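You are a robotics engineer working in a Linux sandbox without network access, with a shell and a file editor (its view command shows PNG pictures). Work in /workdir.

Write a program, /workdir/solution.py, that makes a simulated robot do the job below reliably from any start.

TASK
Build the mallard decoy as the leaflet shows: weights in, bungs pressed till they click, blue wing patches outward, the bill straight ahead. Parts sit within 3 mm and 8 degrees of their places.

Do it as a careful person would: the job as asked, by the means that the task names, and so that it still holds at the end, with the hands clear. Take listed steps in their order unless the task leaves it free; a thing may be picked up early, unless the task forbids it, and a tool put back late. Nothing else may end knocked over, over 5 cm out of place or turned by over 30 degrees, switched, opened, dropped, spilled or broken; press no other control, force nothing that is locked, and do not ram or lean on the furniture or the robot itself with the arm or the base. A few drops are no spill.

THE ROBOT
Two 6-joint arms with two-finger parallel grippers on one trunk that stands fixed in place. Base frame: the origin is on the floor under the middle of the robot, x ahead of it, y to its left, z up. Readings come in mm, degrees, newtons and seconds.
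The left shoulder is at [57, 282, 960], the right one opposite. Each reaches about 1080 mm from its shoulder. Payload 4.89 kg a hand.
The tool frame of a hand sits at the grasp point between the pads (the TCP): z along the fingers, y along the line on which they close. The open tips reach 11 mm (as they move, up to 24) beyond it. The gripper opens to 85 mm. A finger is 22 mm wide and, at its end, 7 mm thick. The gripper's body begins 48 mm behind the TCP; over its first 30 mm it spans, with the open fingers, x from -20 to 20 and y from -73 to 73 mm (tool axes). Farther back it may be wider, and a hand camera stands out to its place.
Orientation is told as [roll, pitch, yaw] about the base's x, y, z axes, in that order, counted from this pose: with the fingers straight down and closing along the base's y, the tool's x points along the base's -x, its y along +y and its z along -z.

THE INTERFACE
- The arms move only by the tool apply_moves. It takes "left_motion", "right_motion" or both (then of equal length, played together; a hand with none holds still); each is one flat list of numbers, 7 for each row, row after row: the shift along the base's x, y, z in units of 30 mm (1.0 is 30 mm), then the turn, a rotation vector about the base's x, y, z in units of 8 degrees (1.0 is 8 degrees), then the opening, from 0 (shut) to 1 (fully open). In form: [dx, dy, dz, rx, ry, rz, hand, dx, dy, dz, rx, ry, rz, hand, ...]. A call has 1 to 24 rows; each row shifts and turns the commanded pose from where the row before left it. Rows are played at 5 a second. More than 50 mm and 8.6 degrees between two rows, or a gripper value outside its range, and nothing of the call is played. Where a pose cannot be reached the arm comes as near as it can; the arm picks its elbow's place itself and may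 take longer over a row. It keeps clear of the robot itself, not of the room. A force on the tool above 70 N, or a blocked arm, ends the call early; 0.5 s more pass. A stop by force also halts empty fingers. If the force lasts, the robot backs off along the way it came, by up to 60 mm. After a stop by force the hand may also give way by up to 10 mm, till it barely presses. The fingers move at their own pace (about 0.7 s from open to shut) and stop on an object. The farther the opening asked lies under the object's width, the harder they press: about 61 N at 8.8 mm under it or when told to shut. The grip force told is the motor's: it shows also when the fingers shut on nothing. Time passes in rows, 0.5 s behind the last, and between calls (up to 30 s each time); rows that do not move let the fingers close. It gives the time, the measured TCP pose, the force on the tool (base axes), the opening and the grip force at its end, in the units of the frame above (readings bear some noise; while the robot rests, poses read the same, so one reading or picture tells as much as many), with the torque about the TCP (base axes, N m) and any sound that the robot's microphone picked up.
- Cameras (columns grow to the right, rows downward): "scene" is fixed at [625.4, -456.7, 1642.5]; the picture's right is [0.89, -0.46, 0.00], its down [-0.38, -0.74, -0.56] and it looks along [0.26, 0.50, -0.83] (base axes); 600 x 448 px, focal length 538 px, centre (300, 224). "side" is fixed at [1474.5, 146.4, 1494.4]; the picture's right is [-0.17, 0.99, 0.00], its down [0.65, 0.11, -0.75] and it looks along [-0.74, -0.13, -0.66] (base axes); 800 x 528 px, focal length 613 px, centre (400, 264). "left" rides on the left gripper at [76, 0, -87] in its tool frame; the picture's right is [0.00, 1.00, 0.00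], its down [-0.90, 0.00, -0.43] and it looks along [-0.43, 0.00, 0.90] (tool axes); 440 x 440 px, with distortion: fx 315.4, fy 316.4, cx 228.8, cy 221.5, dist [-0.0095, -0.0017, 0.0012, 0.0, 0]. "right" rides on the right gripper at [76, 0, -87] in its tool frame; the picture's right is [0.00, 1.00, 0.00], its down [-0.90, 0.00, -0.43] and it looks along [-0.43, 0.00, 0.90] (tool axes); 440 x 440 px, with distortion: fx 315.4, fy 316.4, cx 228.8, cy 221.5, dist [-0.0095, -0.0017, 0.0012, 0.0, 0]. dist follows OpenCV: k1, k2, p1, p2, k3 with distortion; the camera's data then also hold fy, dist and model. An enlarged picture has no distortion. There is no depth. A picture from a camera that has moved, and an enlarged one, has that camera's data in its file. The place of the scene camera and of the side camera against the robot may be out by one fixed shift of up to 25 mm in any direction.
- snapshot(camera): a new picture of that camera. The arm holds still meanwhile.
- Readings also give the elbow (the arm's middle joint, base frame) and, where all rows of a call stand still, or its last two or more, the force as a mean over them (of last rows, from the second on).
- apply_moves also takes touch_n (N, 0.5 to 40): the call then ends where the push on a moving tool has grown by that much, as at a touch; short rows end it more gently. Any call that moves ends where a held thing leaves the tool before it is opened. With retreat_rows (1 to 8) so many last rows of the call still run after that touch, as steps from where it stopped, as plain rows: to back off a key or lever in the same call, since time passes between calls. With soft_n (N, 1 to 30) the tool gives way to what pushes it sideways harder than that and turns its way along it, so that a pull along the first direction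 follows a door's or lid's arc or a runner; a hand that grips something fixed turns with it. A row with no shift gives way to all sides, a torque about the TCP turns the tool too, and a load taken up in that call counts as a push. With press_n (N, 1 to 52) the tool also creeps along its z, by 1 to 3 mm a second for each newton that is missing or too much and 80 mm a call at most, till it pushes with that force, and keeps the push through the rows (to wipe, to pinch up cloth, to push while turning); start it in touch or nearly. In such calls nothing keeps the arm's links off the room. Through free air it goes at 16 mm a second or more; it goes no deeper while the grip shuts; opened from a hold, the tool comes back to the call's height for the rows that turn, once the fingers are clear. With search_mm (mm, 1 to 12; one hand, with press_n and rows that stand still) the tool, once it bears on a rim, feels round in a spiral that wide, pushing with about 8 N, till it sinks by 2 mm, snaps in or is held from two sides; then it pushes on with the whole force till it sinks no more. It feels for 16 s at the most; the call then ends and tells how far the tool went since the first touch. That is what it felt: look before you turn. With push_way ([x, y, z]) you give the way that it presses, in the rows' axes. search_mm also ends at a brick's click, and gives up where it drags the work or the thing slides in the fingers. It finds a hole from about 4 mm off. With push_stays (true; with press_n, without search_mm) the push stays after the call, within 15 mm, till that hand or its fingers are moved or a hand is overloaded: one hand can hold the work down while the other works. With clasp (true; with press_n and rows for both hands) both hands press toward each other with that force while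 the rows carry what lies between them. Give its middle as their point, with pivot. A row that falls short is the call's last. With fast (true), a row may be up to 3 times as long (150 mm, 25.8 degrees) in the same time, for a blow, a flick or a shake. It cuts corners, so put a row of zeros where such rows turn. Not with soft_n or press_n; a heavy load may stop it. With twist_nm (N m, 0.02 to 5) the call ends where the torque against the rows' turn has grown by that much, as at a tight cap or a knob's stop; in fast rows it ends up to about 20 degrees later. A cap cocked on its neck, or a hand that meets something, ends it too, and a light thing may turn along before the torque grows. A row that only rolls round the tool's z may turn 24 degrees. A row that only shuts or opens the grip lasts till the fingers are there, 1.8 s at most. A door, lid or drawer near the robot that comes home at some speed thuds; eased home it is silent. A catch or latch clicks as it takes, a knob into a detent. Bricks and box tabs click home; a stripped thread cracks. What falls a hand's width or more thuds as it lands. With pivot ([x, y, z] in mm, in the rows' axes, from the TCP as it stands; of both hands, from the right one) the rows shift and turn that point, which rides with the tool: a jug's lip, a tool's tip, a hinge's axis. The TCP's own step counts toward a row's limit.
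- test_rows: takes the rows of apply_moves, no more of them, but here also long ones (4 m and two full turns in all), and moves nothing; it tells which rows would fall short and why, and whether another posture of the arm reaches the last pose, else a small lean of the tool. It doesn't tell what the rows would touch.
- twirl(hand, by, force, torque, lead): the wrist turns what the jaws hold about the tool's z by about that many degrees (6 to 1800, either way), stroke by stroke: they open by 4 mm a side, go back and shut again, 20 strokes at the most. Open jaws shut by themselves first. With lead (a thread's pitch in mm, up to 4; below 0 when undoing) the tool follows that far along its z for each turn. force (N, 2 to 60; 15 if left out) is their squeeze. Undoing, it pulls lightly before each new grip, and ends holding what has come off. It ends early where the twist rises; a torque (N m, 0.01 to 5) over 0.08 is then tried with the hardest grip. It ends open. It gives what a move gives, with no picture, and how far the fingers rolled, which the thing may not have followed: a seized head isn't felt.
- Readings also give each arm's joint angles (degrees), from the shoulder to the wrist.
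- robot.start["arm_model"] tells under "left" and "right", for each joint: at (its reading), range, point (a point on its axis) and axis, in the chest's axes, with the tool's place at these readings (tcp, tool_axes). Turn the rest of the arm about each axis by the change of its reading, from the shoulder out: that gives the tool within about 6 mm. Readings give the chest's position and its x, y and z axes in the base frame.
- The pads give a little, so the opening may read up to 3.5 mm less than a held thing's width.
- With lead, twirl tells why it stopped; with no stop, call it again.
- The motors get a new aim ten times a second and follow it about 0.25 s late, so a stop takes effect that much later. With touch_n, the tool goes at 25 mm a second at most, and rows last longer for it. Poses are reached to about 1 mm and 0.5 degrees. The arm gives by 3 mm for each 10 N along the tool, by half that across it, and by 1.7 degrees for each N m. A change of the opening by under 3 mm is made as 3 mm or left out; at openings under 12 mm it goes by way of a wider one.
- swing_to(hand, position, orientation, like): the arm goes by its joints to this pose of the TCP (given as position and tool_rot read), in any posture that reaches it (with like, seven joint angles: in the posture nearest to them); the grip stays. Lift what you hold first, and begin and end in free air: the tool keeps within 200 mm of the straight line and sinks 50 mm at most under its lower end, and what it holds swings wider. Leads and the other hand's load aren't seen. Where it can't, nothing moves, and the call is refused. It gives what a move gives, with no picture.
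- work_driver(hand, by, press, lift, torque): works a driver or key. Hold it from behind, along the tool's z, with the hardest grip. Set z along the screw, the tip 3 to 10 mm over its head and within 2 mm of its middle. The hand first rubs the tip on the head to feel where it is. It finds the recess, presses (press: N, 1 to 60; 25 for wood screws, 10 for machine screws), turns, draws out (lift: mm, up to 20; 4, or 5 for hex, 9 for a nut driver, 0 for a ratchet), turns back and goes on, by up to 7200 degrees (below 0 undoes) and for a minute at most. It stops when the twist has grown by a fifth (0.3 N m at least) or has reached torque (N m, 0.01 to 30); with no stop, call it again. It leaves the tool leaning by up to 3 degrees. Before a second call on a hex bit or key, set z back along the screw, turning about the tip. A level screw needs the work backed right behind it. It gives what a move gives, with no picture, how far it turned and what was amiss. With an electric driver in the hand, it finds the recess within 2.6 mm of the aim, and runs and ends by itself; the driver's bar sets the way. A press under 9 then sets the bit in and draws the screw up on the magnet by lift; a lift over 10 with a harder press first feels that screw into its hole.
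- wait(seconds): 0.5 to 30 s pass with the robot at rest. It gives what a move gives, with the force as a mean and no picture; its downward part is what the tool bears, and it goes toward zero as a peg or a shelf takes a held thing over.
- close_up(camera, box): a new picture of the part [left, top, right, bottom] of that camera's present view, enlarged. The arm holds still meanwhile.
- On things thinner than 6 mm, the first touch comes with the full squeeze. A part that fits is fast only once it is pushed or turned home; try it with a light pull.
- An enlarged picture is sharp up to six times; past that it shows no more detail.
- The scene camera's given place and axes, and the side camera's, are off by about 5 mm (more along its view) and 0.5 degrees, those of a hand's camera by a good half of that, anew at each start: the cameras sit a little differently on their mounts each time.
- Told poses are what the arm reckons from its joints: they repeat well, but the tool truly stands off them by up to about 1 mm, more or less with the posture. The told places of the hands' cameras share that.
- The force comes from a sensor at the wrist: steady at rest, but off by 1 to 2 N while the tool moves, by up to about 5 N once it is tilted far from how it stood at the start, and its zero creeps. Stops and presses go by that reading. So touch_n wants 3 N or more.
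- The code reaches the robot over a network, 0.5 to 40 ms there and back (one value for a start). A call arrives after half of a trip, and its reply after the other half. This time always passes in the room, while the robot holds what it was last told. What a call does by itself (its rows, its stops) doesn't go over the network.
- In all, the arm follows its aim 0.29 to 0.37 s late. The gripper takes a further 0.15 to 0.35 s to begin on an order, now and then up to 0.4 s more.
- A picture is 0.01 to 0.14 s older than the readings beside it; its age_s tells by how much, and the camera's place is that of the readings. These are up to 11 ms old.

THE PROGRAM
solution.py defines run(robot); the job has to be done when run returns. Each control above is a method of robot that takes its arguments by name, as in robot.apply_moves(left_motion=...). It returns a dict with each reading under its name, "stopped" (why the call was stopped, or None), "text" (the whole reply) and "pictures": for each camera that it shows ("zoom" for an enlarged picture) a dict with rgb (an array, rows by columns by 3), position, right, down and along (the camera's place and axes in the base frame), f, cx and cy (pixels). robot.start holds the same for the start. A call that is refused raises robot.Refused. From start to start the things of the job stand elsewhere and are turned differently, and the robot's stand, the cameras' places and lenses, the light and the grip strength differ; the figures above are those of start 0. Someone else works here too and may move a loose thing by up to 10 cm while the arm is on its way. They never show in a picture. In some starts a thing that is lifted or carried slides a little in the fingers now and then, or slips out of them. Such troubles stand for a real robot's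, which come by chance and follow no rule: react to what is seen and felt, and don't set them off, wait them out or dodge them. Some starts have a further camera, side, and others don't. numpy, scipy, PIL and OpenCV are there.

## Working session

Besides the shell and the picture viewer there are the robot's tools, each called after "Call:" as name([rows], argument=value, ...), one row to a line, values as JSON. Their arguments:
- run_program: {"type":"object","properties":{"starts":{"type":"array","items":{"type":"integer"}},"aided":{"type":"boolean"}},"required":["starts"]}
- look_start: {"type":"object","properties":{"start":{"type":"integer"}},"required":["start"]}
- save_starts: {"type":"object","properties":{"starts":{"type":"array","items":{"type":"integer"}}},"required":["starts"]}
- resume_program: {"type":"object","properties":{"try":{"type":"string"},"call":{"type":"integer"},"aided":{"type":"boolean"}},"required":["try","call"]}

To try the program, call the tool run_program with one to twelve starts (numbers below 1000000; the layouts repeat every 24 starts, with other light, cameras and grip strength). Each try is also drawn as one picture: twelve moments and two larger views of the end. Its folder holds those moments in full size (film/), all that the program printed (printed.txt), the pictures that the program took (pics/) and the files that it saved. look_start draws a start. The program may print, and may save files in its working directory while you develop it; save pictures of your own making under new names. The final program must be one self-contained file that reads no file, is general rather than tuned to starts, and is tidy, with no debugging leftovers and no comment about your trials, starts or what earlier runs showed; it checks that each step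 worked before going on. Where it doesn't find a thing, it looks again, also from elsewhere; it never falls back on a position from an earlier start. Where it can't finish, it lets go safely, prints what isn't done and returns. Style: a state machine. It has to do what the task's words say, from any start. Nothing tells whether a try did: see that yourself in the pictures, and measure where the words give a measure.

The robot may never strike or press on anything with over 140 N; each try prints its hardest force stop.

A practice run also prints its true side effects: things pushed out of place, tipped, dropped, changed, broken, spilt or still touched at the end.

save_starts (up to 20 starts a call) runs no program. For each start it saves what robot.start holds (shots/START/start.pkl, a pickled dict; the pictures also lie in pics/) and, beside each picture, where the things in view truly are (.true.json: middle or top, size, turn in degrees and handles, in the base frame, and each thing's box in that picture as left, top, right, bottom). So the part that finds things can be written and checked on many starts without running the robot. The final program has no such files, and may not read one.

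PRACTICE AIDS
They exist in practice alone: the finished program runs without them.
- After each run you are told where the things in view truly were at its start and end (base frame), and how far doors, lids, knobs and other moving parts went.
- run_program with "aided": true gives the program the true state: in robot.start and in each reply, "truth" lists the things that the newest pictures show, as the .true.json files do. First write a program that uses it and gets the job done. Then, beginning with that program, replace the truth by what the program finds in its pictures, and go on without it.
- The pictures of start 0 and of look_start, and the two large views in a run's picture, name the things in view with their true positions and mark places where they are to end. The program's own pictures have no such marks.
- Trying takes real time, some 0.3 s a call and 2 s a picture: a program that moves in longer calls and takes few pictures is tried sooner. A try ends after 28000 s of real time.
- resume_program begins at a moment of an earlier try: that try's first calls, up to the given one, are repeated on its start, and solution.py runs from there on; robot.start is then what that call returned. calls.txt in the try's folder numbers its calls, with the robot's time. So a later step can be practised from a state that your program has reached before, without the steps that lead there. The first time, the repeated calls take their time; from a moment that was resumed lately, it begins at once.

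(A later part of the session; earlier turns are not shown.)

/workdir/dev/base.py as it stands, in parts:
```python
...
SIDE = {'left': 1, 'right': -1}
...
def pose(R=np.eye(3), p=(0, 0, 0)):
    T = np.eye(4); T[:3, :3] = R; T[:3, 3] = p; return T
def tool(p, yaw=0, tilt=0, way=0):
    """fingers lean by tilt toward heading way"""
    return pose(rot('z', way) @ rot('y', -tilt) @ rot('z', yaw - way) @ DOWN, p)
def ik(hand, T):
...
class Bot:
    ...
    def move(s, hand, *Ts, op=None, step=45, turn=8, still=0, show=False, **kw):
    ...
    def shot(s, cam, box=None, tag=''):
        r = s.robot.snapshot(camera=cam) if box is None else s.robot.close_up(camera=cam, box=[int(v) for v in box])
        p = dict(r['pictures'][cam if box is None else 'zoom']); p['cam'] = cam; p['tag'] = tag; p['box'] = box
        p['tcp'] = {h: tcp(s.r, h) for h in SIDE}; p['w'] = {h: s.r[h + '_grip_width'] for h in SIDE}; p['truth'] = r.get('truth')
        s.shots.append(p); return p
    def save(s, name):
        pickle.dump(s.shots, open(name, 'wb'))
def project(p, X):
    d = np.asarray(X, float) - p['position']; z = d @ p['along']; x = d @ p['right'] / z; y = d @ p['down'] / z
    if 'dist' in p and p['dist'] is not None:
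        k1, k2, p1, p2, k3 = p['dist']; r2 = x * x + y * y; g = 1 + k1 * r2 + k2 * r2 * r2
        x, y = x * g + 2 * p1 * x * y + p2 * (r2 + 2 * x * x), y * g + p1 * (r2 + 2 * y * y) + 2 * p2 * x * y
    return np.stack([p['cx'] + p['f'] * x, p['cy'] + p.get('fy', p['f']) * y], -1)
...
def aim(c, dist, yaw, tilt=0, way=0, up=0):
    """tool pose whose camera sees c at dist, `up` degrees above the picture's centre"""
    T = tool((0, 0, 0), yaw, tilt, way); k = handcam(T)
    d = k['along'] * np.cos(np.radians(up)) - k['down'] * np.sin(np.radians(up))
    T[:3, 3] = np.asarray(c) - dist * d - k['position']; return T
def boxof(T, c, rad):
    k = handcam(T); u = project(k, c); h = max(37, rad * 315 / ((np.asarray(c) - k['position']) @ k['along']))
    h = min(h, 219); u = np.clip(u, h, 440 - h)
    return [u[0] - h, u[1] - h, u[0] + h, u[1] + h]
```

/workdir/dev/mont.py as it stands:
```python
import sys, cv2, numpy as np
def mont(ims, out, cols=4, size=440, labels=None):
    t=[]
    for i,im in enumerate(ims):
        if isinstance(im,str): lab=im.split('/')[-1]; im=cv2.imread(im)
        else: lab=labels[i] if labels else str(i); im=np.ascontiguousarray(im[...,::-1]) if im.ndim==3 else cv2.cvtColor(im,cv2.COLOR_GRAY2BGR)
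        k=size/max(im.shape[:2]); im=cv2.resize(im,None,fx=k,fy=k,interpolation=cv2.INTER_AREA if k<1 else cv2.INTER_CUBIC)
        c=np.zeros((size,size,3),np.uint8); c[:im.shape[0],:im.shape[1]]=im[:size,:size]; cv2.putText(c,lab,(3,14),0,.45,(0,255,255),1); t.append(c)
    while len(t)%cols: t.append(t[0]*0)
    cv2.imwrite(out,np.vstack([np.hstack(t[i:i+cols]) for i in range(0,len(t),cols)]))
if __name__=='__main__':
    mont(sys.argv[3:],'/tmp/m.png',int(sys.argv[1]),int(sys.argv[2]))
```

View /tmp/m.png

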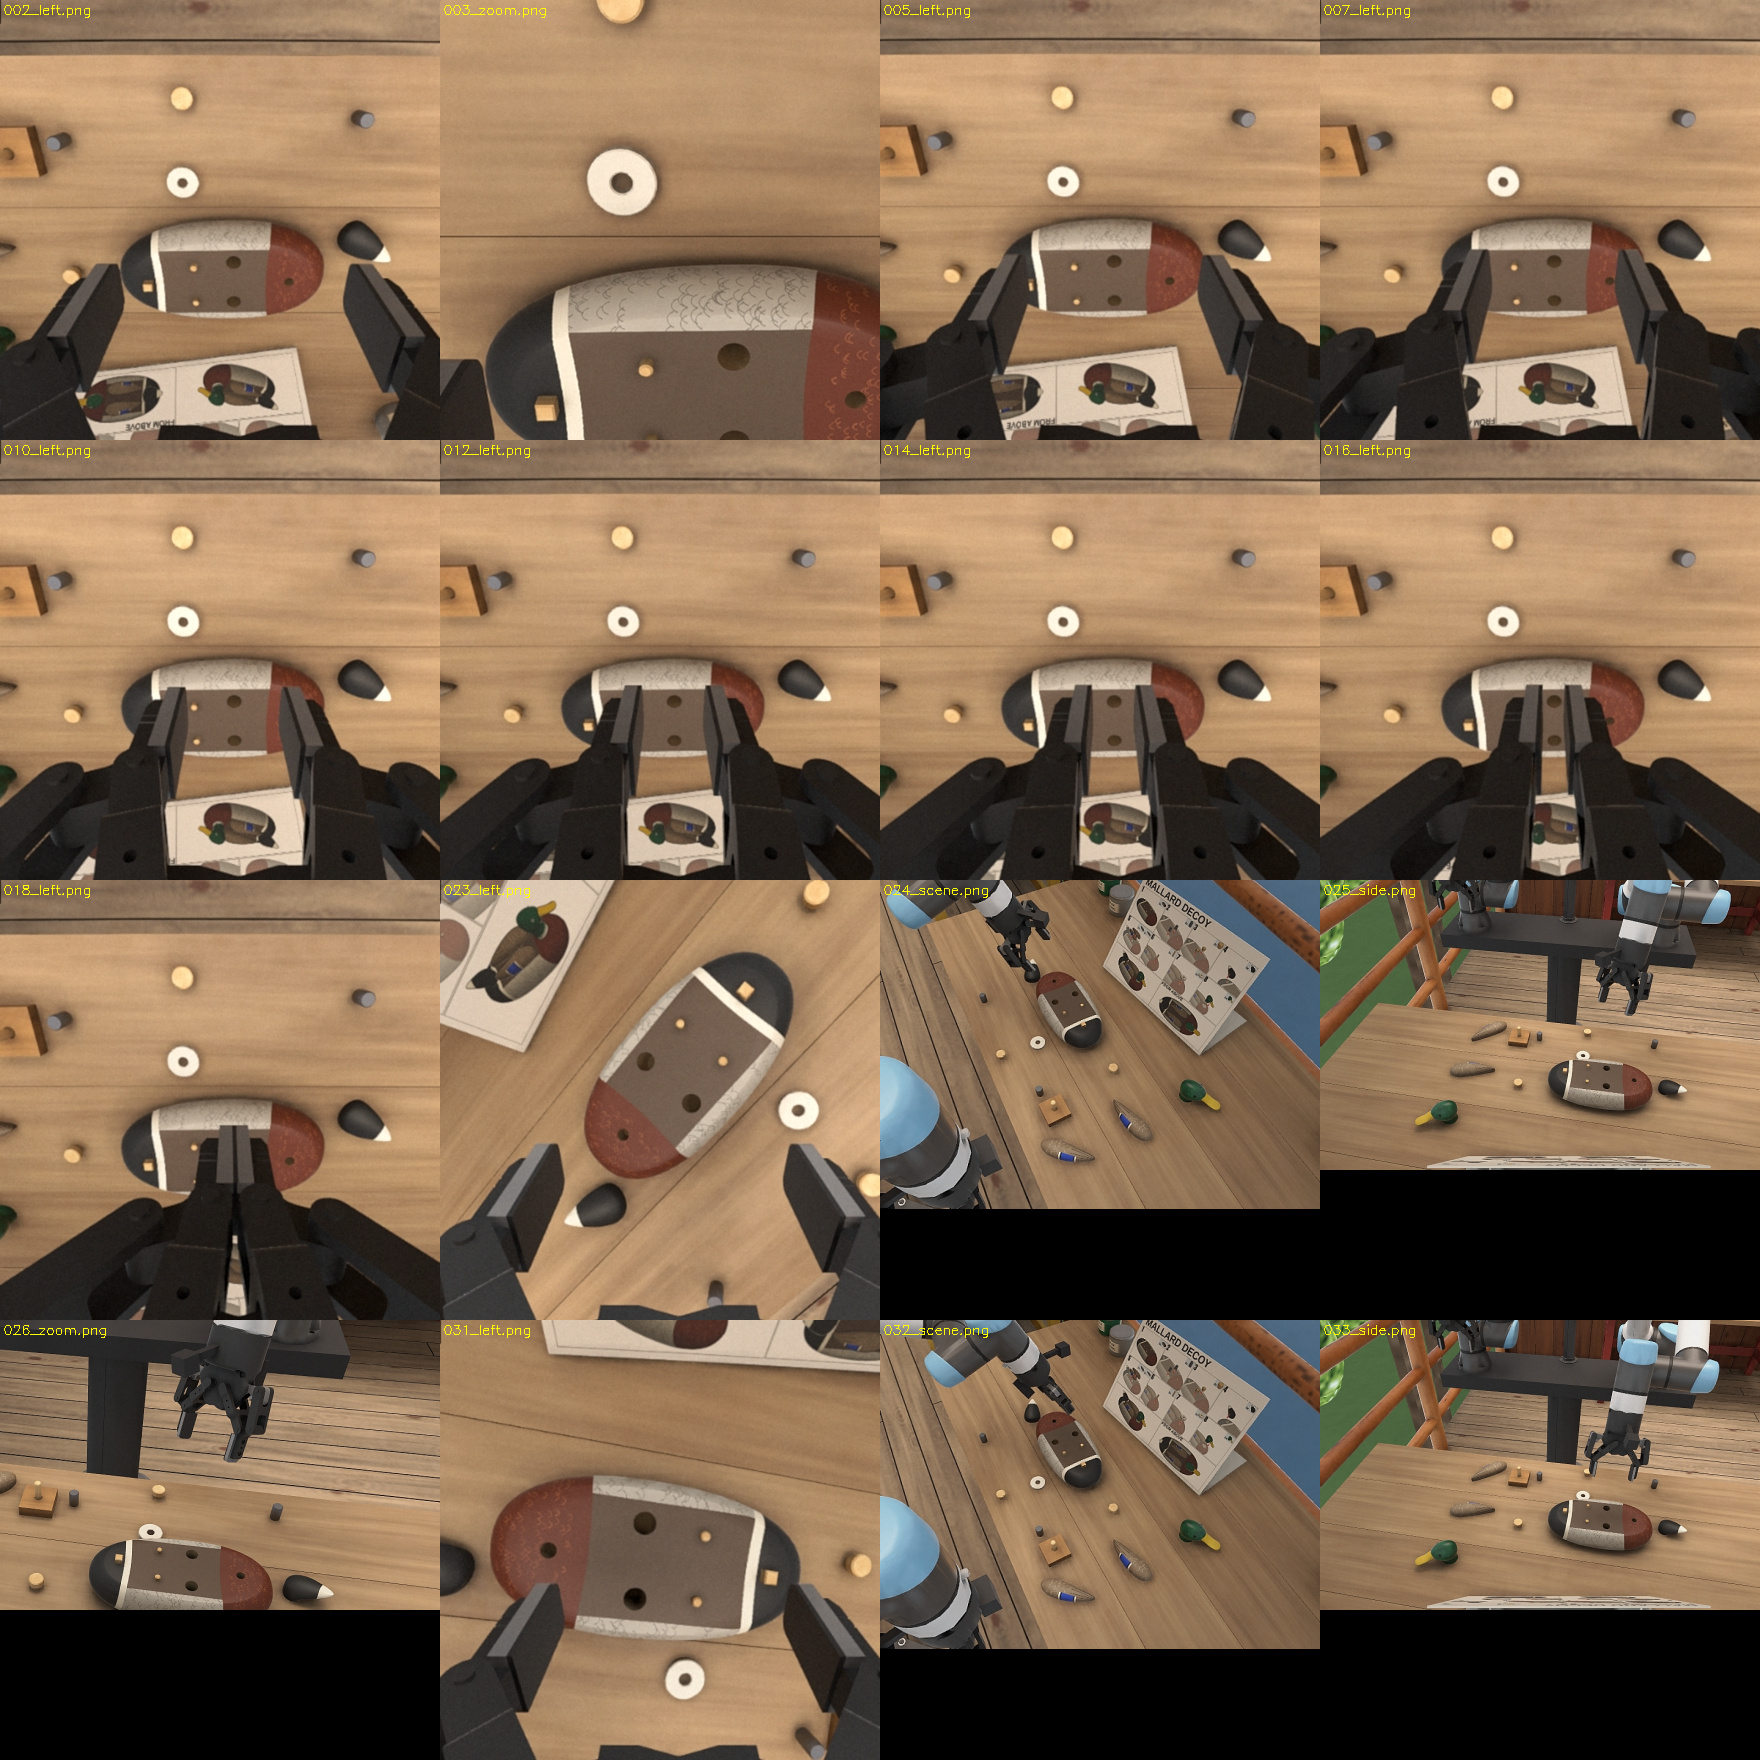

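```bash
cd /workdir/dev && python3 - <<'EOF'
import json,glob
th={}
for f in glob.glob('../shots/9/pics/*.true.json'):
    for t in json.load(open(f))['things']: th[(t['name'],tuple(t['centre']))]=t
for t in th.values(): print(t)
EOF
cat >> base.py <<'EOF'
def tip(w):
    return 10.6 + np.sqrt(57.15**2 - (w / 2 - 5.34)**2) - 43.42
def fk(hand, q):
    s = SIDE[hand]; q = np.radians(q); phi = -s * q[0]
    er = np.array([np.cos(phi), np.sin(phi), 0]); el = np.array([-np.sin(phi), np.cos(phi), 0]); ez = np.array([0, 0, 1.])
    d = lambda a: er * np.sin(a) + ez * np.cos(a)
    a = d(q[1] + q[3] - q[4] + np.pi / 2)
    W = np.array([60, s * 420, 960]) - s * 134 * el + 425 * d(q[1]) + 392 * d(q[1] + q[3]) + 100 * a
    dl = s * (q[5] - np.pi / 2); z = np.cross(el, a) * np.cos(dl) + el * np.sin(dl)
    ps = -s * q[6]; x0 = -a; y0 = np.cross(z, x0); x = x0 * np.cos(ps) + y0 * np.sin(ps)
    return pose(np.stack([x, np.cross(z, x), z], 1), W + 242 * z)
def okpose(h, T):
    q, r = ik(h, T); return r < 806 and abs(q[6]) < 172 and 25 < q[5] < 155 and q[3] < 150 and -50 < q[4] < 260
def jmove(b, h, T, **kw):
    q0 = ik(h, b.cmd[h])[0]; q1 = ik(h, T)[0]; n = int(np.abs(q1 - q0).max() / 15) + 1
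    Ts = [fk(h, q0 + (q1 - q0) * (i + 1) / n) for i in range(n)]
    for i in range(n):
        t = (i + 1) / n; Ts[i][:3, 3] = b.cmd[h][:3, 3] * (1 - t) + T[:3, 3] * t
    return b.move(h, *Ts, **kw)
def up(T, dz):
    T = T.copy(); T[2, 3] += dz; return T
def toz(T, z):
    T = T.copy(); T[2, 3] = z; return T
def via(b, h, T, z=960, **kw):
    if b.cmd[h][2, 3] < z - 1: b.move(h, toz(b.cmd[h], z))
    jmove(b, h, toz(T, max(z, T[2, 3])), **kw)
    return b.move(h, T, still=2, **kw)
EOF
cat > e2.py <<'EOF'
def run(robot):
    b = Bot(robot)
    th = {t['name']: t for t in b.truth}
    for name, h, w in [('left wing', 'right', 41), ('right wing', 'right', 41), ('decoy head', 'right', 45), ('decoy tail', 'left', 50), ('wooden bung','left',24), ('neck dowel','right',12)]:
        t = th[name]; c = np.array(t['centre']); yaw = t['yaw']
        fw = np.array([np.cos(np.radians(yaw)), np.sin(np.radians(yaw)), 0])
        off, zt = {'left wing': (15, 4), 'right wing': (15, 4), 'decoy head': (-20, 28), 'decoy tail': (10, 3), 'wooden bung': (0, 9), 'neck dowel': (0, 40)}[name]
        ty = (yaw + 90) % 180 - 90
        if w < 30: ty = 0
        G = tool([*(c + off * fw)[:2], 740 + zt + tip(w)], ty)
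        via(b, h, up(G, 80), op=min(1, (w + 24) / 85))
        b.shot(h, tag=name + ' pre')
        b.move(h, G, step=20, show=True)
        b.move(h, op=0, still=1, show=True)
        b.shot(h, tag=name + ' held')
        b.move(h, up(G, 120), show=True)
        b.shot(h, tag=name + ' lifted')
        cam = robot.start['pictures']['side']
        P = np.array([800, SIDE[h] * 100 - 100, 1150.]); d = cam['position'] - P
        way = np.degrees(np.arctan2(d[1], d[0])); tl = 90 + np.degrees(np.arctan2(d[2], np.hypot(d[0], d[1])))
        for dt, dy in [(0, 0), (-30, 0), (-60, 0), (-30, 90), (-90, 0), (-90, 90)]:
            T = tool(P, way + dy, tl + dt, way)
            print(ik(h, T))
            jmove(b, h, T, still=2)
            u = project(cam, P + T[:3, 2] * 15); k = 44 + 16 * (w > 30) * ('wing' in name or 'head' in name)
            b.shot('side', [u[0] - k * 1.5, u[1] - k, u[0] + k * 1.5, u[1] + k], tag=name + ' under')
        b.shot(h, tag=name + ' after')
        jmove(b, h, up(G, 200)); b.move(h, up(G, 10)); b.move(h, up(G, -3), touch_n=5, show=True)
        b.move(h, op=min(1, (w + 24) / 85), still=1); b.move(h, up(G, 150))
        via(b, h, tool((550, SIDE[h] * 350, 1050)))
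    b.save('e2.pkl')
EOF
cat base.py e2.py > ../solution.py
```

```text
{'name': 'decoy body', 'centre': [850.0, -76.0, 775.0], 'size': [279.0, 140.0, 71.0], 'yaw': 81.0, 'tilt': 0, 'foot_top_z': [740.0, 811.0], 'box': [43, 276, 212, 359]}
{'name': 'ballast weight', 'centre': [640.0, 52.0, 755.0], 'size': [18.0, 18.0, 30.0], 'yaw': -110.0, 'tilt': 0, 'foot_top_z': [740.0, 770.0], 'box': [194, 189, 209, 206]}
{'name': 'left wing', 'centre': [722.0, -396.0, 754.0], 'size': [130.0, 41.0, 27.0], 'yaw': 92.0, 'tilt': 0, 'foot_top_z': [740.0, 767.0]}
{'name': 'ballast weight', 'centre': [972.0, 170.0, 755.0], 'size': [18.0, 18.0, 30.0], 'yaw': 4.0, 'tilt': 0, 'foot_top_z': [740.0, 770.0], 'box': [265, 352, 276, 370]}
{'name': 'right wing', 'centre': [800.0, -399.0, 754.0], 'size': [130.0, 41.0, 27.0], 'yaw': -104.0, 'tilt': 0, 'foot_top_z': [740.0, 767.0]}
{'name': 'decoy tail', 'centre': [741.0, 241.0, 756.0], 'size': [71.0, 50.0, 31.0], 'yaw': 168.0, 'tilt': 0, 'foot_top_z': [740.0, 771.0], 'box': [308, 233, 340, 281]}
{'name': 'neck dowel', 'centre': [696.0, -216.0, 771.0], 'size': [12.0, 12.0, 50.0], 'yaw': -104.0, 'tilt': 0, 'foot_top_z': [746.0, 796.0], 'box': [8, 229, 31, 248]}
{'name': 'neck ring', 'centre': [869.0, 178.0, 744.0], 'size': [41.0, 41.0, 9.0], 'yaw': 140.0, 'tilt': 0, 'foot_top_z': [740.0, 749.0], 'box': [265, 305, 288, 325]}
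{'name': 'decoy head', 'centre': [683.0, -73.0, 772.0], 'size': [106.0, 45.0, 64.0], 'yaw': -165.0, 'tilt': 0, 'foot_top_z': [740.0, 804.0], 'box': [98, 194, 143, 265]}
{'name': 'wooden bung', 'centre': [681.0, 144.0, 749.0], 'size': [24.0, 24.0, 19.0], 'yaw': 176.0, 'tilt': 0, 'foot_top_z': [740.0, 759.0], 'box': [255, 214, 272, 231]}
{'name': 'wooden bung', 'centre': [933.0, 244.0, 749.0], 'size': [24.0, 24.0, 19.0], 'yaw': 14.0, 'tilt': 0, 'foot_top_z': [740.0, 759.0], 'box': [303, 336, 318, 352]}
{'name': 'dowel block', 'centre': [696.0, -216.0, 750.0], 'size': [60.0, 60.0, 20.0], 'yaw': -104.0, 'tilt': 0, 'foot_top_z': [740.0, 760.0], 'box': [5, 207, 53, 254]}
```

Call:
run_program(starts=[9], aided=true)

```text
start 9: the program ran to its end; ended at 267 s after 177 calls; force stops 0; side effects: none; picture: runs/005_start9/film.png
truly, at the start (base frame, mm): decoy body middle [850.0, -76.0, 775.0], turned 81.0 degrees; ballast weight middle [640.0, 52.0, 755.0], turned -110.0 degrees; left wing middle [722.0, -396.0, 754.0], turned 92.0 degrees; ballast weight middle [972.0, 170.0, 755.0], turned 4.0 degrees; right wing middle [800.0, -399.0, 754.0], turned -104.0 degrees; decoy tail middle [741.0, 241.0, 756.0], turned 168.0 degrees; neck dowel middle [696.0, -216.0, 771.0], turned -104.0 degrees; neck ring middle [869.0, 178.0, 744.0], turned 140.0 degrees; decoy head middle [683.0, -73.0, 772.0], turned -165.0 degrees; wooden bung middle [681.0, 144.0, 749.0], turned 176.0 degrees; wooden bung middle [933.0, 244.0, 749.0], turned 14.0 degrees; dowel block middle [696.0, -216.0, 750.0], turned -104.0 degrees
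truly, at the end (base frame, mm): decoy body middle [850.0, -76.0, 775.0], turned 81.0 degrees; ballast weight middle [640.0, 52.0, 755.0], turned -110.0 degrees; left wing middle [720.0, -396.0, 754.0], turned 92.0 degrees; ballast weight middle [972.0, 170.0, 755.0], turned 4.0 degrees; right wing middle [799.0, -398.0, 754.0], turned -105.0 degrees; decoy tail middle [741.0, 241.0, 756.0], turned 168.0 degrees; neck dowel middle [696.0, -215.0, 771.0], turned -104.0 degrees; neck ring middle [869.0, 178.0, 744.0], turned 140.0 degrees; decoy head middle [683.0, -71.0, 772.0], turned -165.0 degrees; wooden bung middle [681.0, 144.0, 749.0], turned 176.0 degrees; wooden bung middle [931.0, 239.0, 749.0], turned 14.0 degrees; dowel block middle [696.0, -216.0, 750.0], turned -104.0 degrees
 np.float64(615.2865046637694))
(array([ 17.86,  31.89,   0.  ,  84.96, 185.52,  80.77,  -3.59]), np.float64(602.955300869825))
(array([ 17.64,  45.85,   0.  ,  82.36, 227.3 ,  80.01,  91.59]), np.float64(615.2865046637694))
(array([ 18.92,  30.98,   0.  ,  66.14, 135.74,  84.46,  -6.89]), np.float64(684.88385984851))
(array([ 18.92,  30.98,   0.  ,  66.14, 135.74,  84.46,  83.11]), np.float64(684.88385984851))
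-- left stopped None | t216.6 p[931.1, 239.3, 773.6] r[-0.1, -0.7, 1.2] F[-0.7, 0.4, 1.8] M[-0.05, 0.01, 0.02] w23.6 g52.1 q[3.0, 69.0, 0.0, 35.4, 105.2, 90.0, 4.2] | ["left joints allow a turn about the tool's z of: [180.0, -170.0]"]
-- right stopped None | t231.3 p[695.6, -216.6, 804.1] r[-0.1, 0.1, 0.1] F[0.1, 0.4, -0.5] M[-0.06, -0.01, 0.0] w36.5 g0.1 q[6.2, 36.9, 0.0, 93.4, 130.2, 90.1, 6.1] | ["right joints allow a turn about the tool's z of: [170.0, -180.0]"]
-- right stopped None | t232.9 p[695.7, -216.6, 804.0] r[-0.1, 0.1, 0.1] F[0.1, -0.1, -0.2] M[0.01, 0.0, 0.0] w12.2 g51.7 q[6.2, 37.0, 0.0, 93.4, 130.2, 90.1, 6.1] | ["right joints allow a turn about the tool's z of: [170.0, -180.0]"]
-- right stopped None | t234.1 p[695.3, -216.8, 924.7] r[-0.1, 0.2, 0.1] F[-0.1, -0.1, -0.5] M[0.02, -0.03, -0.02] w12.2 g51.8 q[6.2, 28.1, 0.0, 87.3, 115.2, 90.1, 6.1] | ["right joints allow a turn about the tool's z of: [170.0, -180.0]"]
(array([ 10.98,  60.43,   0.  ,  70.01, 264.19, 104.12, -13.14]), np.float64(669.4739299729797))
(array([ 12.95,  42.74,   0.  ,  90.87, 236.58, 110.67,  -4.65]), np.float64(573.7886314190048))
(array([ 12.71,  26.75,   0.  ,  95.59, 193.29, 109.87,   6.7 ]), np.float64(549.405349855005))
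(array([ 12.95,  42.74,   0.  ,  90.87, 236.58, 110.67, -94.65]), np.float64(573.7886314190048))
(array([ 10.46,  21.62,   0.  ,  81.76, 143.95, 102.4 ,  14.07]), np.float64(618.1143295275025))
(array([ 10.46,  21.62,   0.  ,  81.76, 143.95, 102.4 , -75.93]), np.float64(618.1143295275025))
-- right stopped stopped in row 1 (right hand): the force on the tool changed by as much as was asked; the commanded pose now lies on the row's line, as far along as the tool got | t260.8 p[695.2, -216.5, 803.5] r[0.0, 0.4, -0.1] F[0.0, -0.1, 0.6] M[0.0, -0.02, 0.01] w11.8 g51.9 q[6.2, 37.0, 0.0, 93.2, 129.8, 90.0, 6.2] | ["right joints allow a turn about the tool's z of: [160.0, -180.0]", "stopped in row 1 (right hand): the force on the tool changed by as much as was asked; the commanded pose now lies on the row's line, as far along as the tool got"]
```

```bash
cd /workdir/dev; grep -- '--' ../runs/005_start9/printed.txt | cut -c1-210 | sed 's/| \[.*//' | head -24; python3 - <<'EOF'
import pickle
from mont import mont
S=pickle.load(open('../runs/005_start9/e2.pkl','rb'))
U=[s for s in S if 'under' in s['tag']]
mont([s['rgb'][:,80:720] for s in U[:18]],'/tmp/m.png',6,330)
mont([s['rgb'][:,80:720] for s in U[18:]],'/tmp/m2.png',6,330)
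U=[s for s in S if 'under' not in s['tag']]
mont([s['rgb'] for s in U],'/tmp/m3.png',8,240)
EOF
```

```text
-- right stopped None | t6.1 p[720.8, -380.7, 766.6] r[-0.2, 0.0, -87.9] F[0.0, 0.2, 0.3] M[-0.03, 0.01, 0.02] w65.4 g0.2 q[-8.3, 39.8, 0.0, 95.2, 134.8, 90.0, 79.7] 
-- right stopped None | t8.1 p[720.8, -380.7, 766.6] r[-0.2, 0.0, -87.9] F[0.1, -0.6, 0.2] M[0.08, 0.04, 0.01] w40.7 g50.7 q[-8.3, 39.8, 0.0, 95.2, 134.8, 90.0, 79.7] 
-- right stopped None | t9.3 p[720.4, -381.0, 886.5] r[-0.2, 0.0, -87.9] F[0.4, 0.1, -0.4] M[-0.01, 0.06, -0.01] w40.7 g51.1 q[-8.3, 29.8, 0.0, 90.8, 120.4, 90.0, 79.7] 
-- right stopped stopped in row 1 (right hand): the force on the tool changed by as much as was asked; the commanded pose now lies on the row's line, as far along as the tool got | t40.6 p[719.5, -380.6, 766.6]
-- right stopped None | t54.5 p[795.8, -413.3, 766.3] r[-0.1, -0.4, 75.7] F[0.1, -0.1, 0.2] M[0.02, 0.03, -0.02] w65.7 g0.1 q[-10.1, 47.4, 0.0, 80.4, 127.9, 89.6, -85.8] 
-- right stopped None | t56.5 p[795.8, -413.3, 766.3] r[-0.1, -0.4, 75.7] F[-0.2, 0.1, -0.2] M[-0.02, -0.03, -0.02] w40.3 g51.5 q[-10.1, 47.3, 0.0, 80.4, 127.9, 89.6, -85.8] 
-- right stopped None | t57.7 p[796.1, -413.9, 886.2] r[-0.1, -0.4, 75.7] F[-0.2, 0.0, -0.9] M[0.02, -0.01, -0.02] w40.3 g51.2 q[-10.1, 38.8, 0.0, 75.8, 114.7, 89.6, -85.8] 
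-- right stopped stopped in row 1 (right hand): the force on the tool changed by as much as was asked; the commanded pose now lies on the row's line, as far along as the tool got | t85.3 p[795.7, -413.2, 766.4]
-- right stopped None | t100.0 p[703.1, -67.2, 789.6] r[-0.2, 0.1, 15.0] F[-0.2, 0.2, -0.1] M[-0.04, -0.02, -0.01] w69.2 g0.1 q[18.3, 45.3, 0.0, 80.1, 125.3, 90.2, 3.2] 
-- right stopped None | t102.0 p[703.0, -67.2, 789.4] r[-0.2, 0.1, 15.1] F[0.2, 0.3, 0.2] M[-0.06, 0.01, 0.0] w44.8 g50.3 q[18.3, 45.3, 0.0, 80.1, 125.4, 90.2, 3.2] 
-- right stopped None | t103.2 p[702.1, -67.5, 910.0] r[-0.2, 0.1, 15.0] F[0.4, -0.4, -0.7] M[0.05, 0.05, 0.0] w44.8 g50.6 q[18.3, 37.3, 0.0, 74.6, 111.7, 90.2, 3.2] 
-- right stopped stopped in row 1 (right hand): the force on the tool changed by as much as was asked; the commanded pose now lies on the row's line, as far along as the tool got | t130.1 p[702.9, -67.0, 789.3]
-- left stopped None | t142.3 p[731.7, 242.9, 763.6] r[0.0, 0.0, -12.2] F[-0.2, 0.1, 0.2] M[0.0, -0.04, 0.01] w74.5 g0.1 q[3.6, 43.3, 0.0, 88.9, 132.2, 90.0, -8.5] 
-- left stopped None | t144.3 p[731.7, 242.9, 763.6] r[0.0, 0.0, -12.2] F[-0.2, 0.5, 0.2] M[-0.04, -0.04, 0.01] w49.8 g50.7 q[3.7, 43.3, 0.0, 89.0, 132.3, 90.0, -8.5] 
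-- left stopped None | t145.5 p[731.4, 243.2, 884.1] r[0.0, 0.0, -12.2] F[0.4, 0.2, -0.3] M[-0.01, 0.03, -0.01] w49.8 g51.0 q[3.6, 33.8, 0.0, 84.6, 118.4, 90.0, -8.5] 
-- left stopped stopped in row 1 (left hand): the force on the tool changed by as much as was asked; the commanded pose now lies on the row's line, as far along as the tool got | t172.0 p[731.7, 243.0, 763.6] r
-- left stopped None | t187.1 p[933.7, 243.8, 773.2] r[0.2, 0.0, -0.1] F[-0.5, 0.6, 0.1] M[-0.07, -0.1, 0.01] w48.3 g0.1 q[2.8, 70.0, 0.0, 33.2, 103.3, 90.2, 2.7] 
-- left stopped None | t188.5 p[933.7, 243.9, 773.6] r[0.2, 0.0, -0.1] F[-0.4, 0.5, 0.0] M[-0.06, -0.07, 0.01] w23.6 g52.0 q[2.8, 70.0, 0.0, 33.2, 103.2, 90.2, 2.7] 
-- left stopped None | t189.7 p[933.1, 244.2, 893.8] r[0.1, 0.0, -0.1] F[0.1, -0.1, -0.3] M[0.03, 0.0, 0.01] w23.6 g52.2 q[2.8, 66.1, 0.0, 23.4, 89.5, 90.2, 2.7] 
-- left stopped None | t216.6 p[931.1, 239.3, 773.6] r[-0.1, -0.7, 1.2] F[-0.7, 0.4, 1.8] M[-0.05, 0.01, 0.02] w23.6 g52.1 q[3.0, 69.0, 0.0, 35.4, 105.2, 90.0, 4.2] 
-- right stopped None | t231.3 p[695.6, -216.6, 804.1] r[-0.1, 0.1, 0.1] F[0.1, 0.4, -0.5] M[-0.06, -0.01, 0.0] w36.5 g0.1 q[6.2, 36.9, 0.0, 93.4, 130.2, 90.1, 6.1] 
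-- right stopped None | t232.9 p[695.7, -216.6, 804.0] r[-0.1, 0.1, 0.1] F[0.1, -0.1, -0.2] M[0.01, 0.0, 0.0] w12.2 g51.7 q[6.2, 37.0, 0.0, 93.4, 130.2, 90.1, 6.1] 
-- right stopped None | t234.1 p[695.3, -216.8, 924.7] r[-0.1, 0.2, 0.1] F[-0.1, -0.1, -0.5] M[0.02, -0.03, -0.02] w12.2 g51.8 q[6.2, 28.1, 0.0, 87.3, 115.2, 90.1, 6.1] 
-- right stopped stopped in row 1 (right hand): the force on the tool changed by as much as was asked; the commanded pose now lies on the row's line, as far along as the tool got | t260.8 p[695.2, -216.5, 803.5
```

View /tmp/m.png

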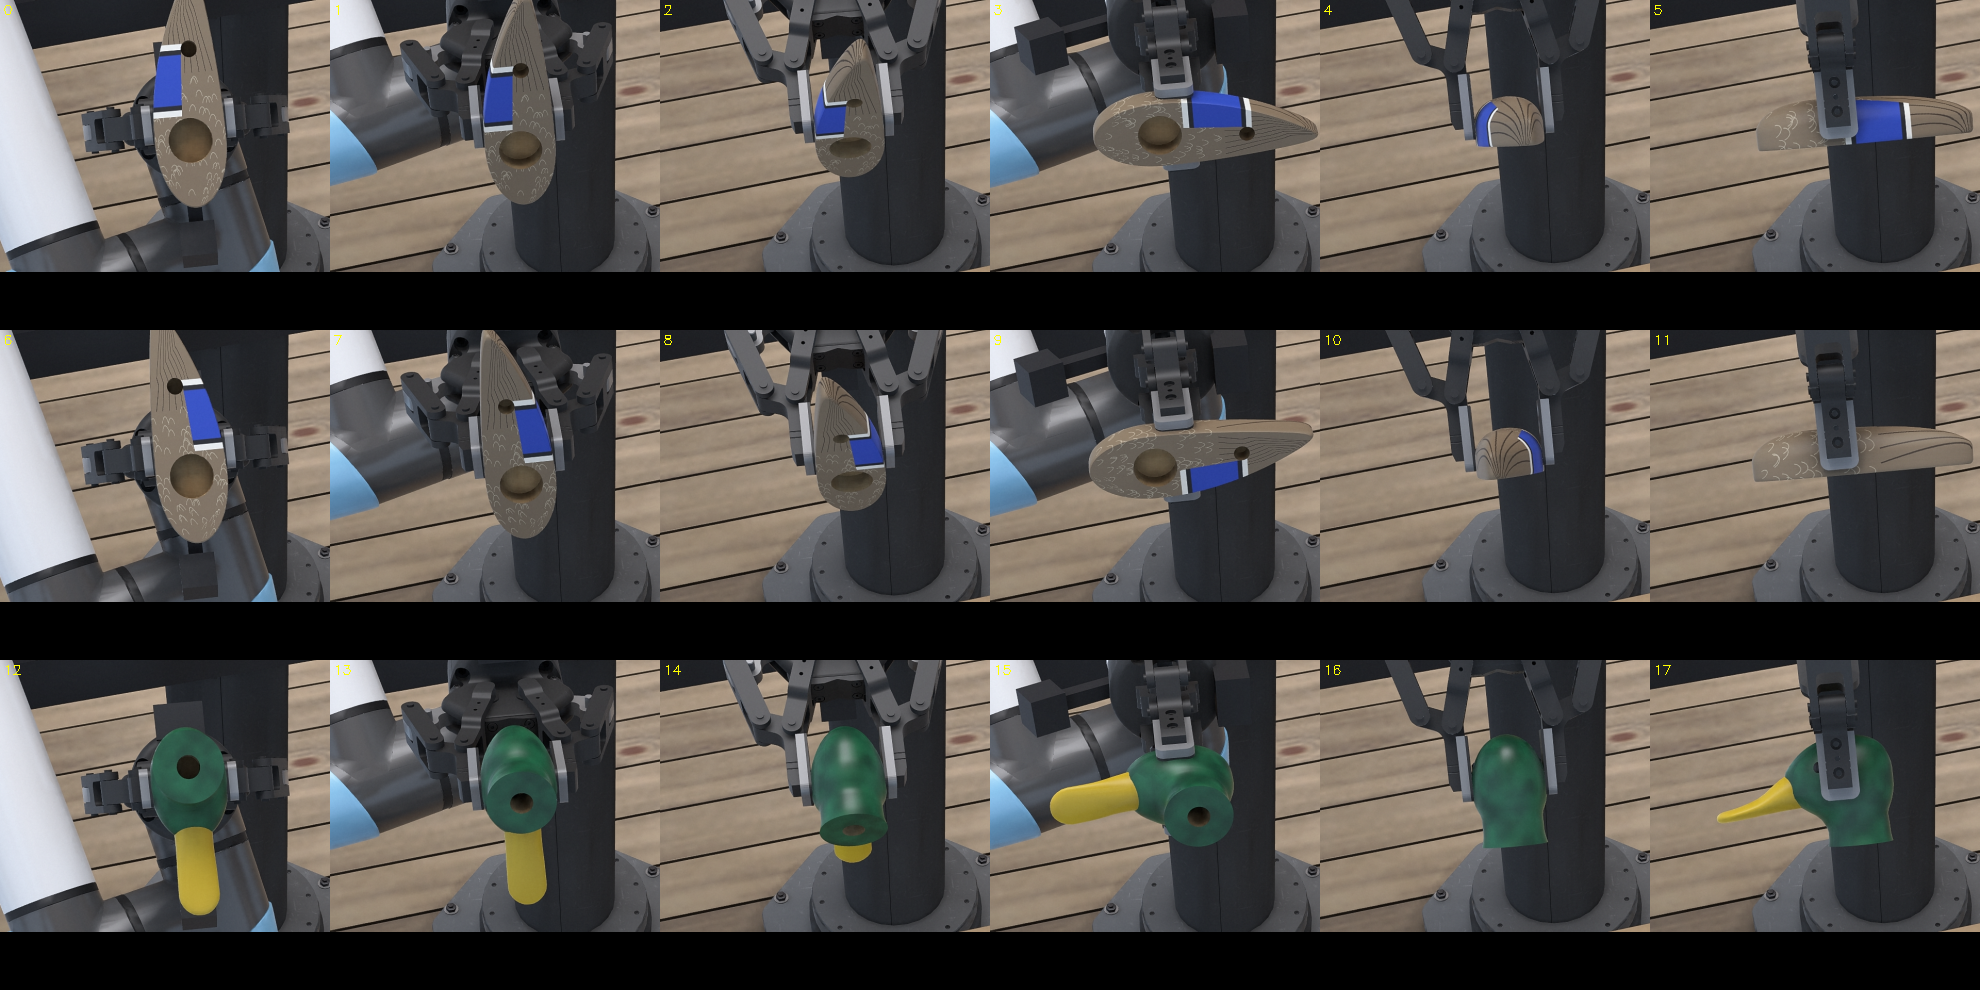

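View /tmp/m2.png

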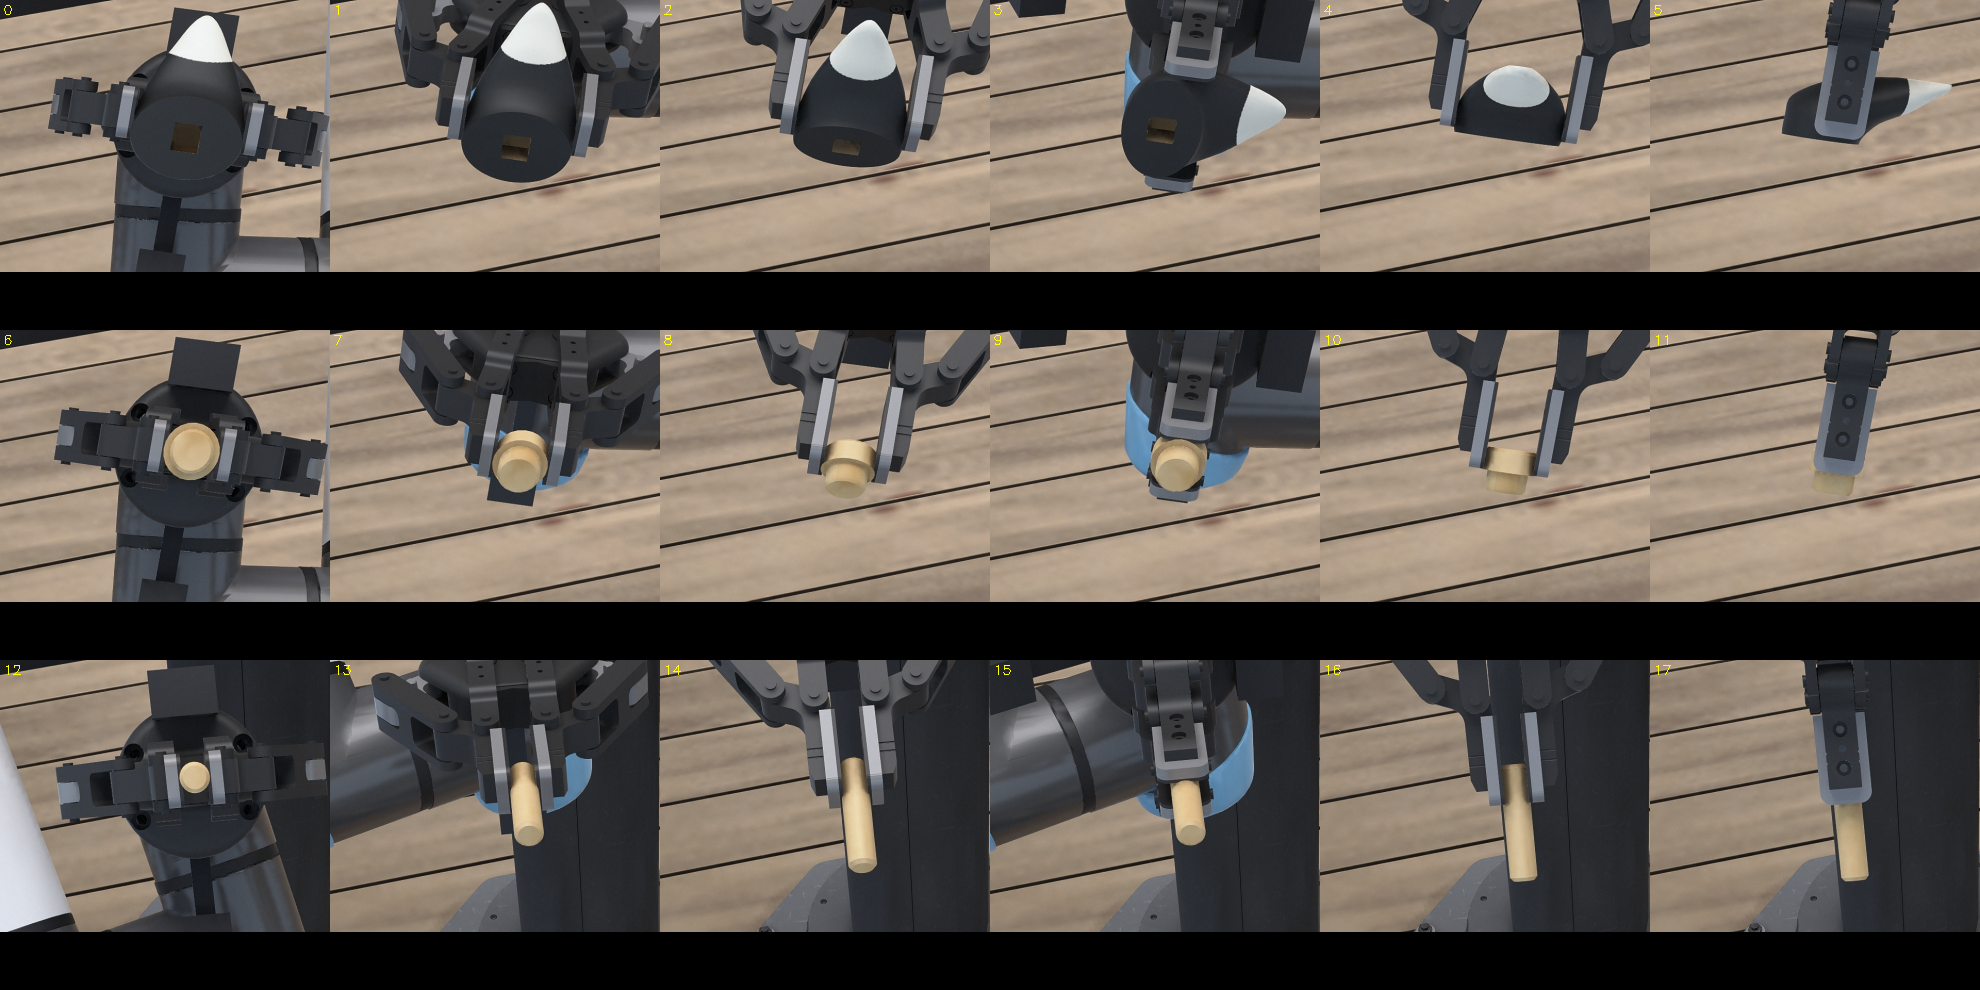

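View /tmp/m3.png

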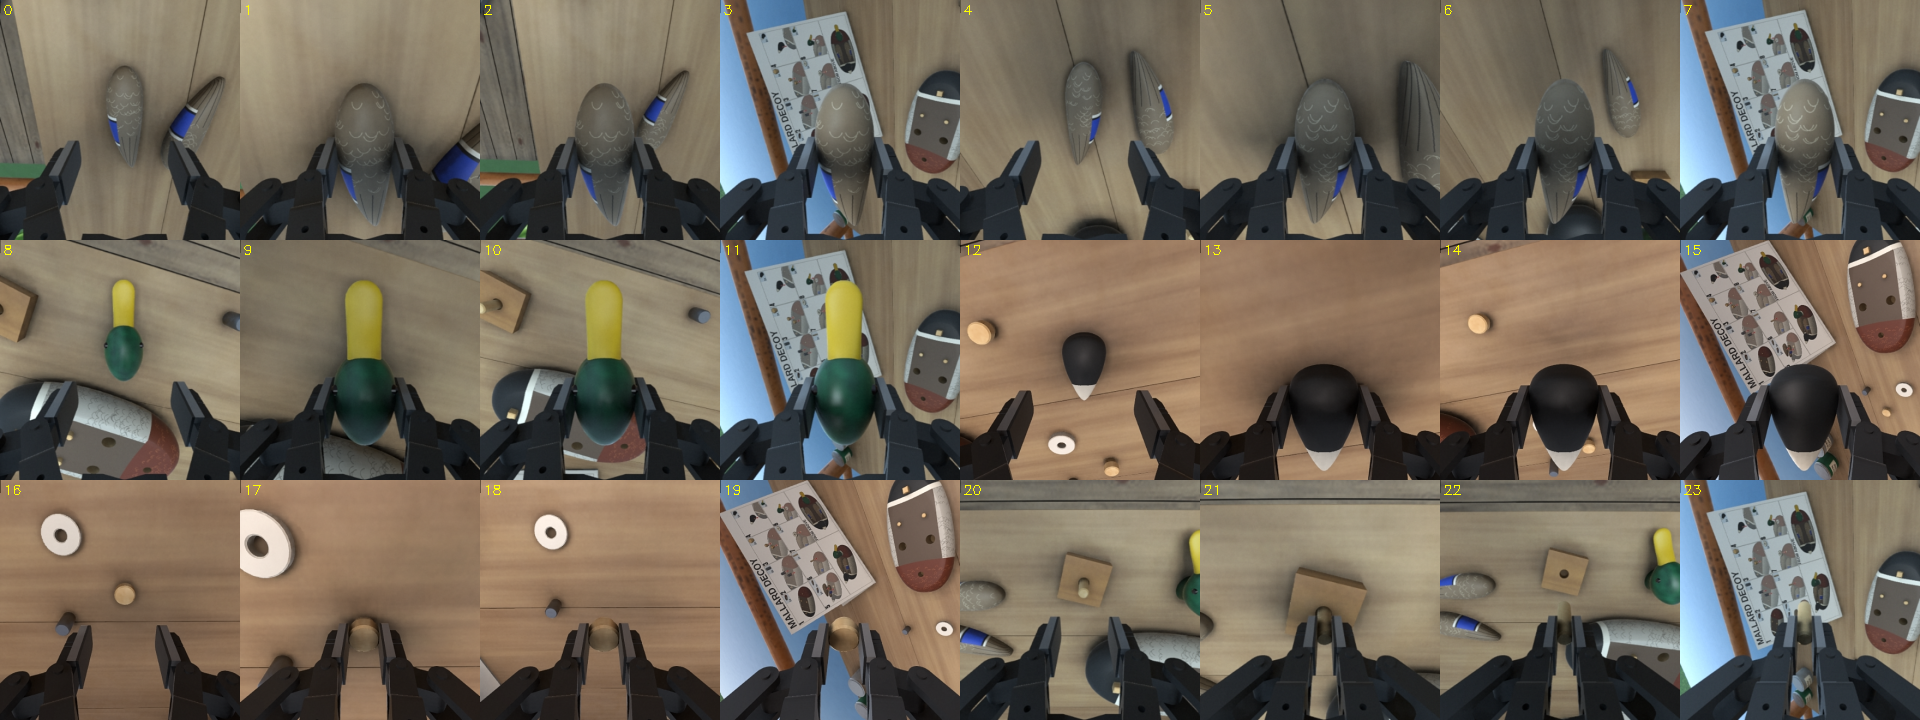

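```bash
cd /workdir/dev && cat >> base.py <<'EOF'
def fingers(b, h):
    for op in (1, 0.5, 0.12):
        b.move(h, op=op, still=3)
        w = b.r[h + '_grip_width']; T = b.cmd[h]
        for s in ((-1, 1) if op > .2 else (0,)):
            c = T[:3, :3] @ [0, s * (w / 2 + 3), tip(w) - 14] + T[:3, 3]
            b.shot(h, boxof(T, c, 27), tag='finger')
    b.move(h, op=1, still=1)
def park(b, h):
    via(b, h, tool((450, SIDE[h] * 450, 1080)))
def radial(h, c):
    s = SIDE[h]; d = np.array(c[:2]) - [60, s * 420]
    return np.degrees(np.arctan2(d[1], d[0]) + s * np.arcsin(134 / np.hypot(*d)))
EOF
cat > e3.py <<'EOF'
def run(robot):
    b = Bot(robot)
    th = {}
    for t in sorted(b.truth, key=lambda t: -t['centre'][0]): th[t['name']] = t
    print(th)
    for h, names in [('right', ['decoy body', 'left wing', 'right wing', 'decoy head', 'neck dowel']), ('left', ['decoy body', 'decoy tail', 'wooden bung', 'ballast weight', 'neck ring'])]:
        park(b, 'left' if h == 'right' else 'right')
        via(b, h, tool((720, SIDE[h] * 300, 1000)))
        fingers(b, h)
        for name in names:
            t = th[name]; c = np.array(t['centre']); rad = max(t['size']) / 2 + 10; dist = 230
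            if name == 'decoy body': c = c + [0, 0, 25]; rad = 125; dist = 270
            w0 = radial(h, c); views = []
            few = max(t['size']) < 60
            for i, yaw in enumerate(range(-160, 161, 80 if few else 40)):
                for tilt, upa in ([(32, 2), (-12, 12)] if i % 2 == 0 else [(32, 2), (5, 8)]):
                    T = aim(c, dist, w0 + yaw, tilt, w0 + yaw, upa)
                    if okpose(h, T): views.append(T)
            for T in views:
                jmove(b, h, T, still=3) if b.cmd[h][2,3] > 840 and np.linalg.norm(T[:3,3]-b.cmd[h][:3,3]) < 200 and T[2,3] > 840 else via(b, h, T, z=880)
                b.shot(h, boxof(T, c, rad), tag=name)
                b.shots[-1]['true'] = t
            print(name, len(views), min(T[2,3] for T in views))
    b.save('e3.pkl')
EOF
cat base.py e3.py > ../solution.py
```

```text
(no output)
```

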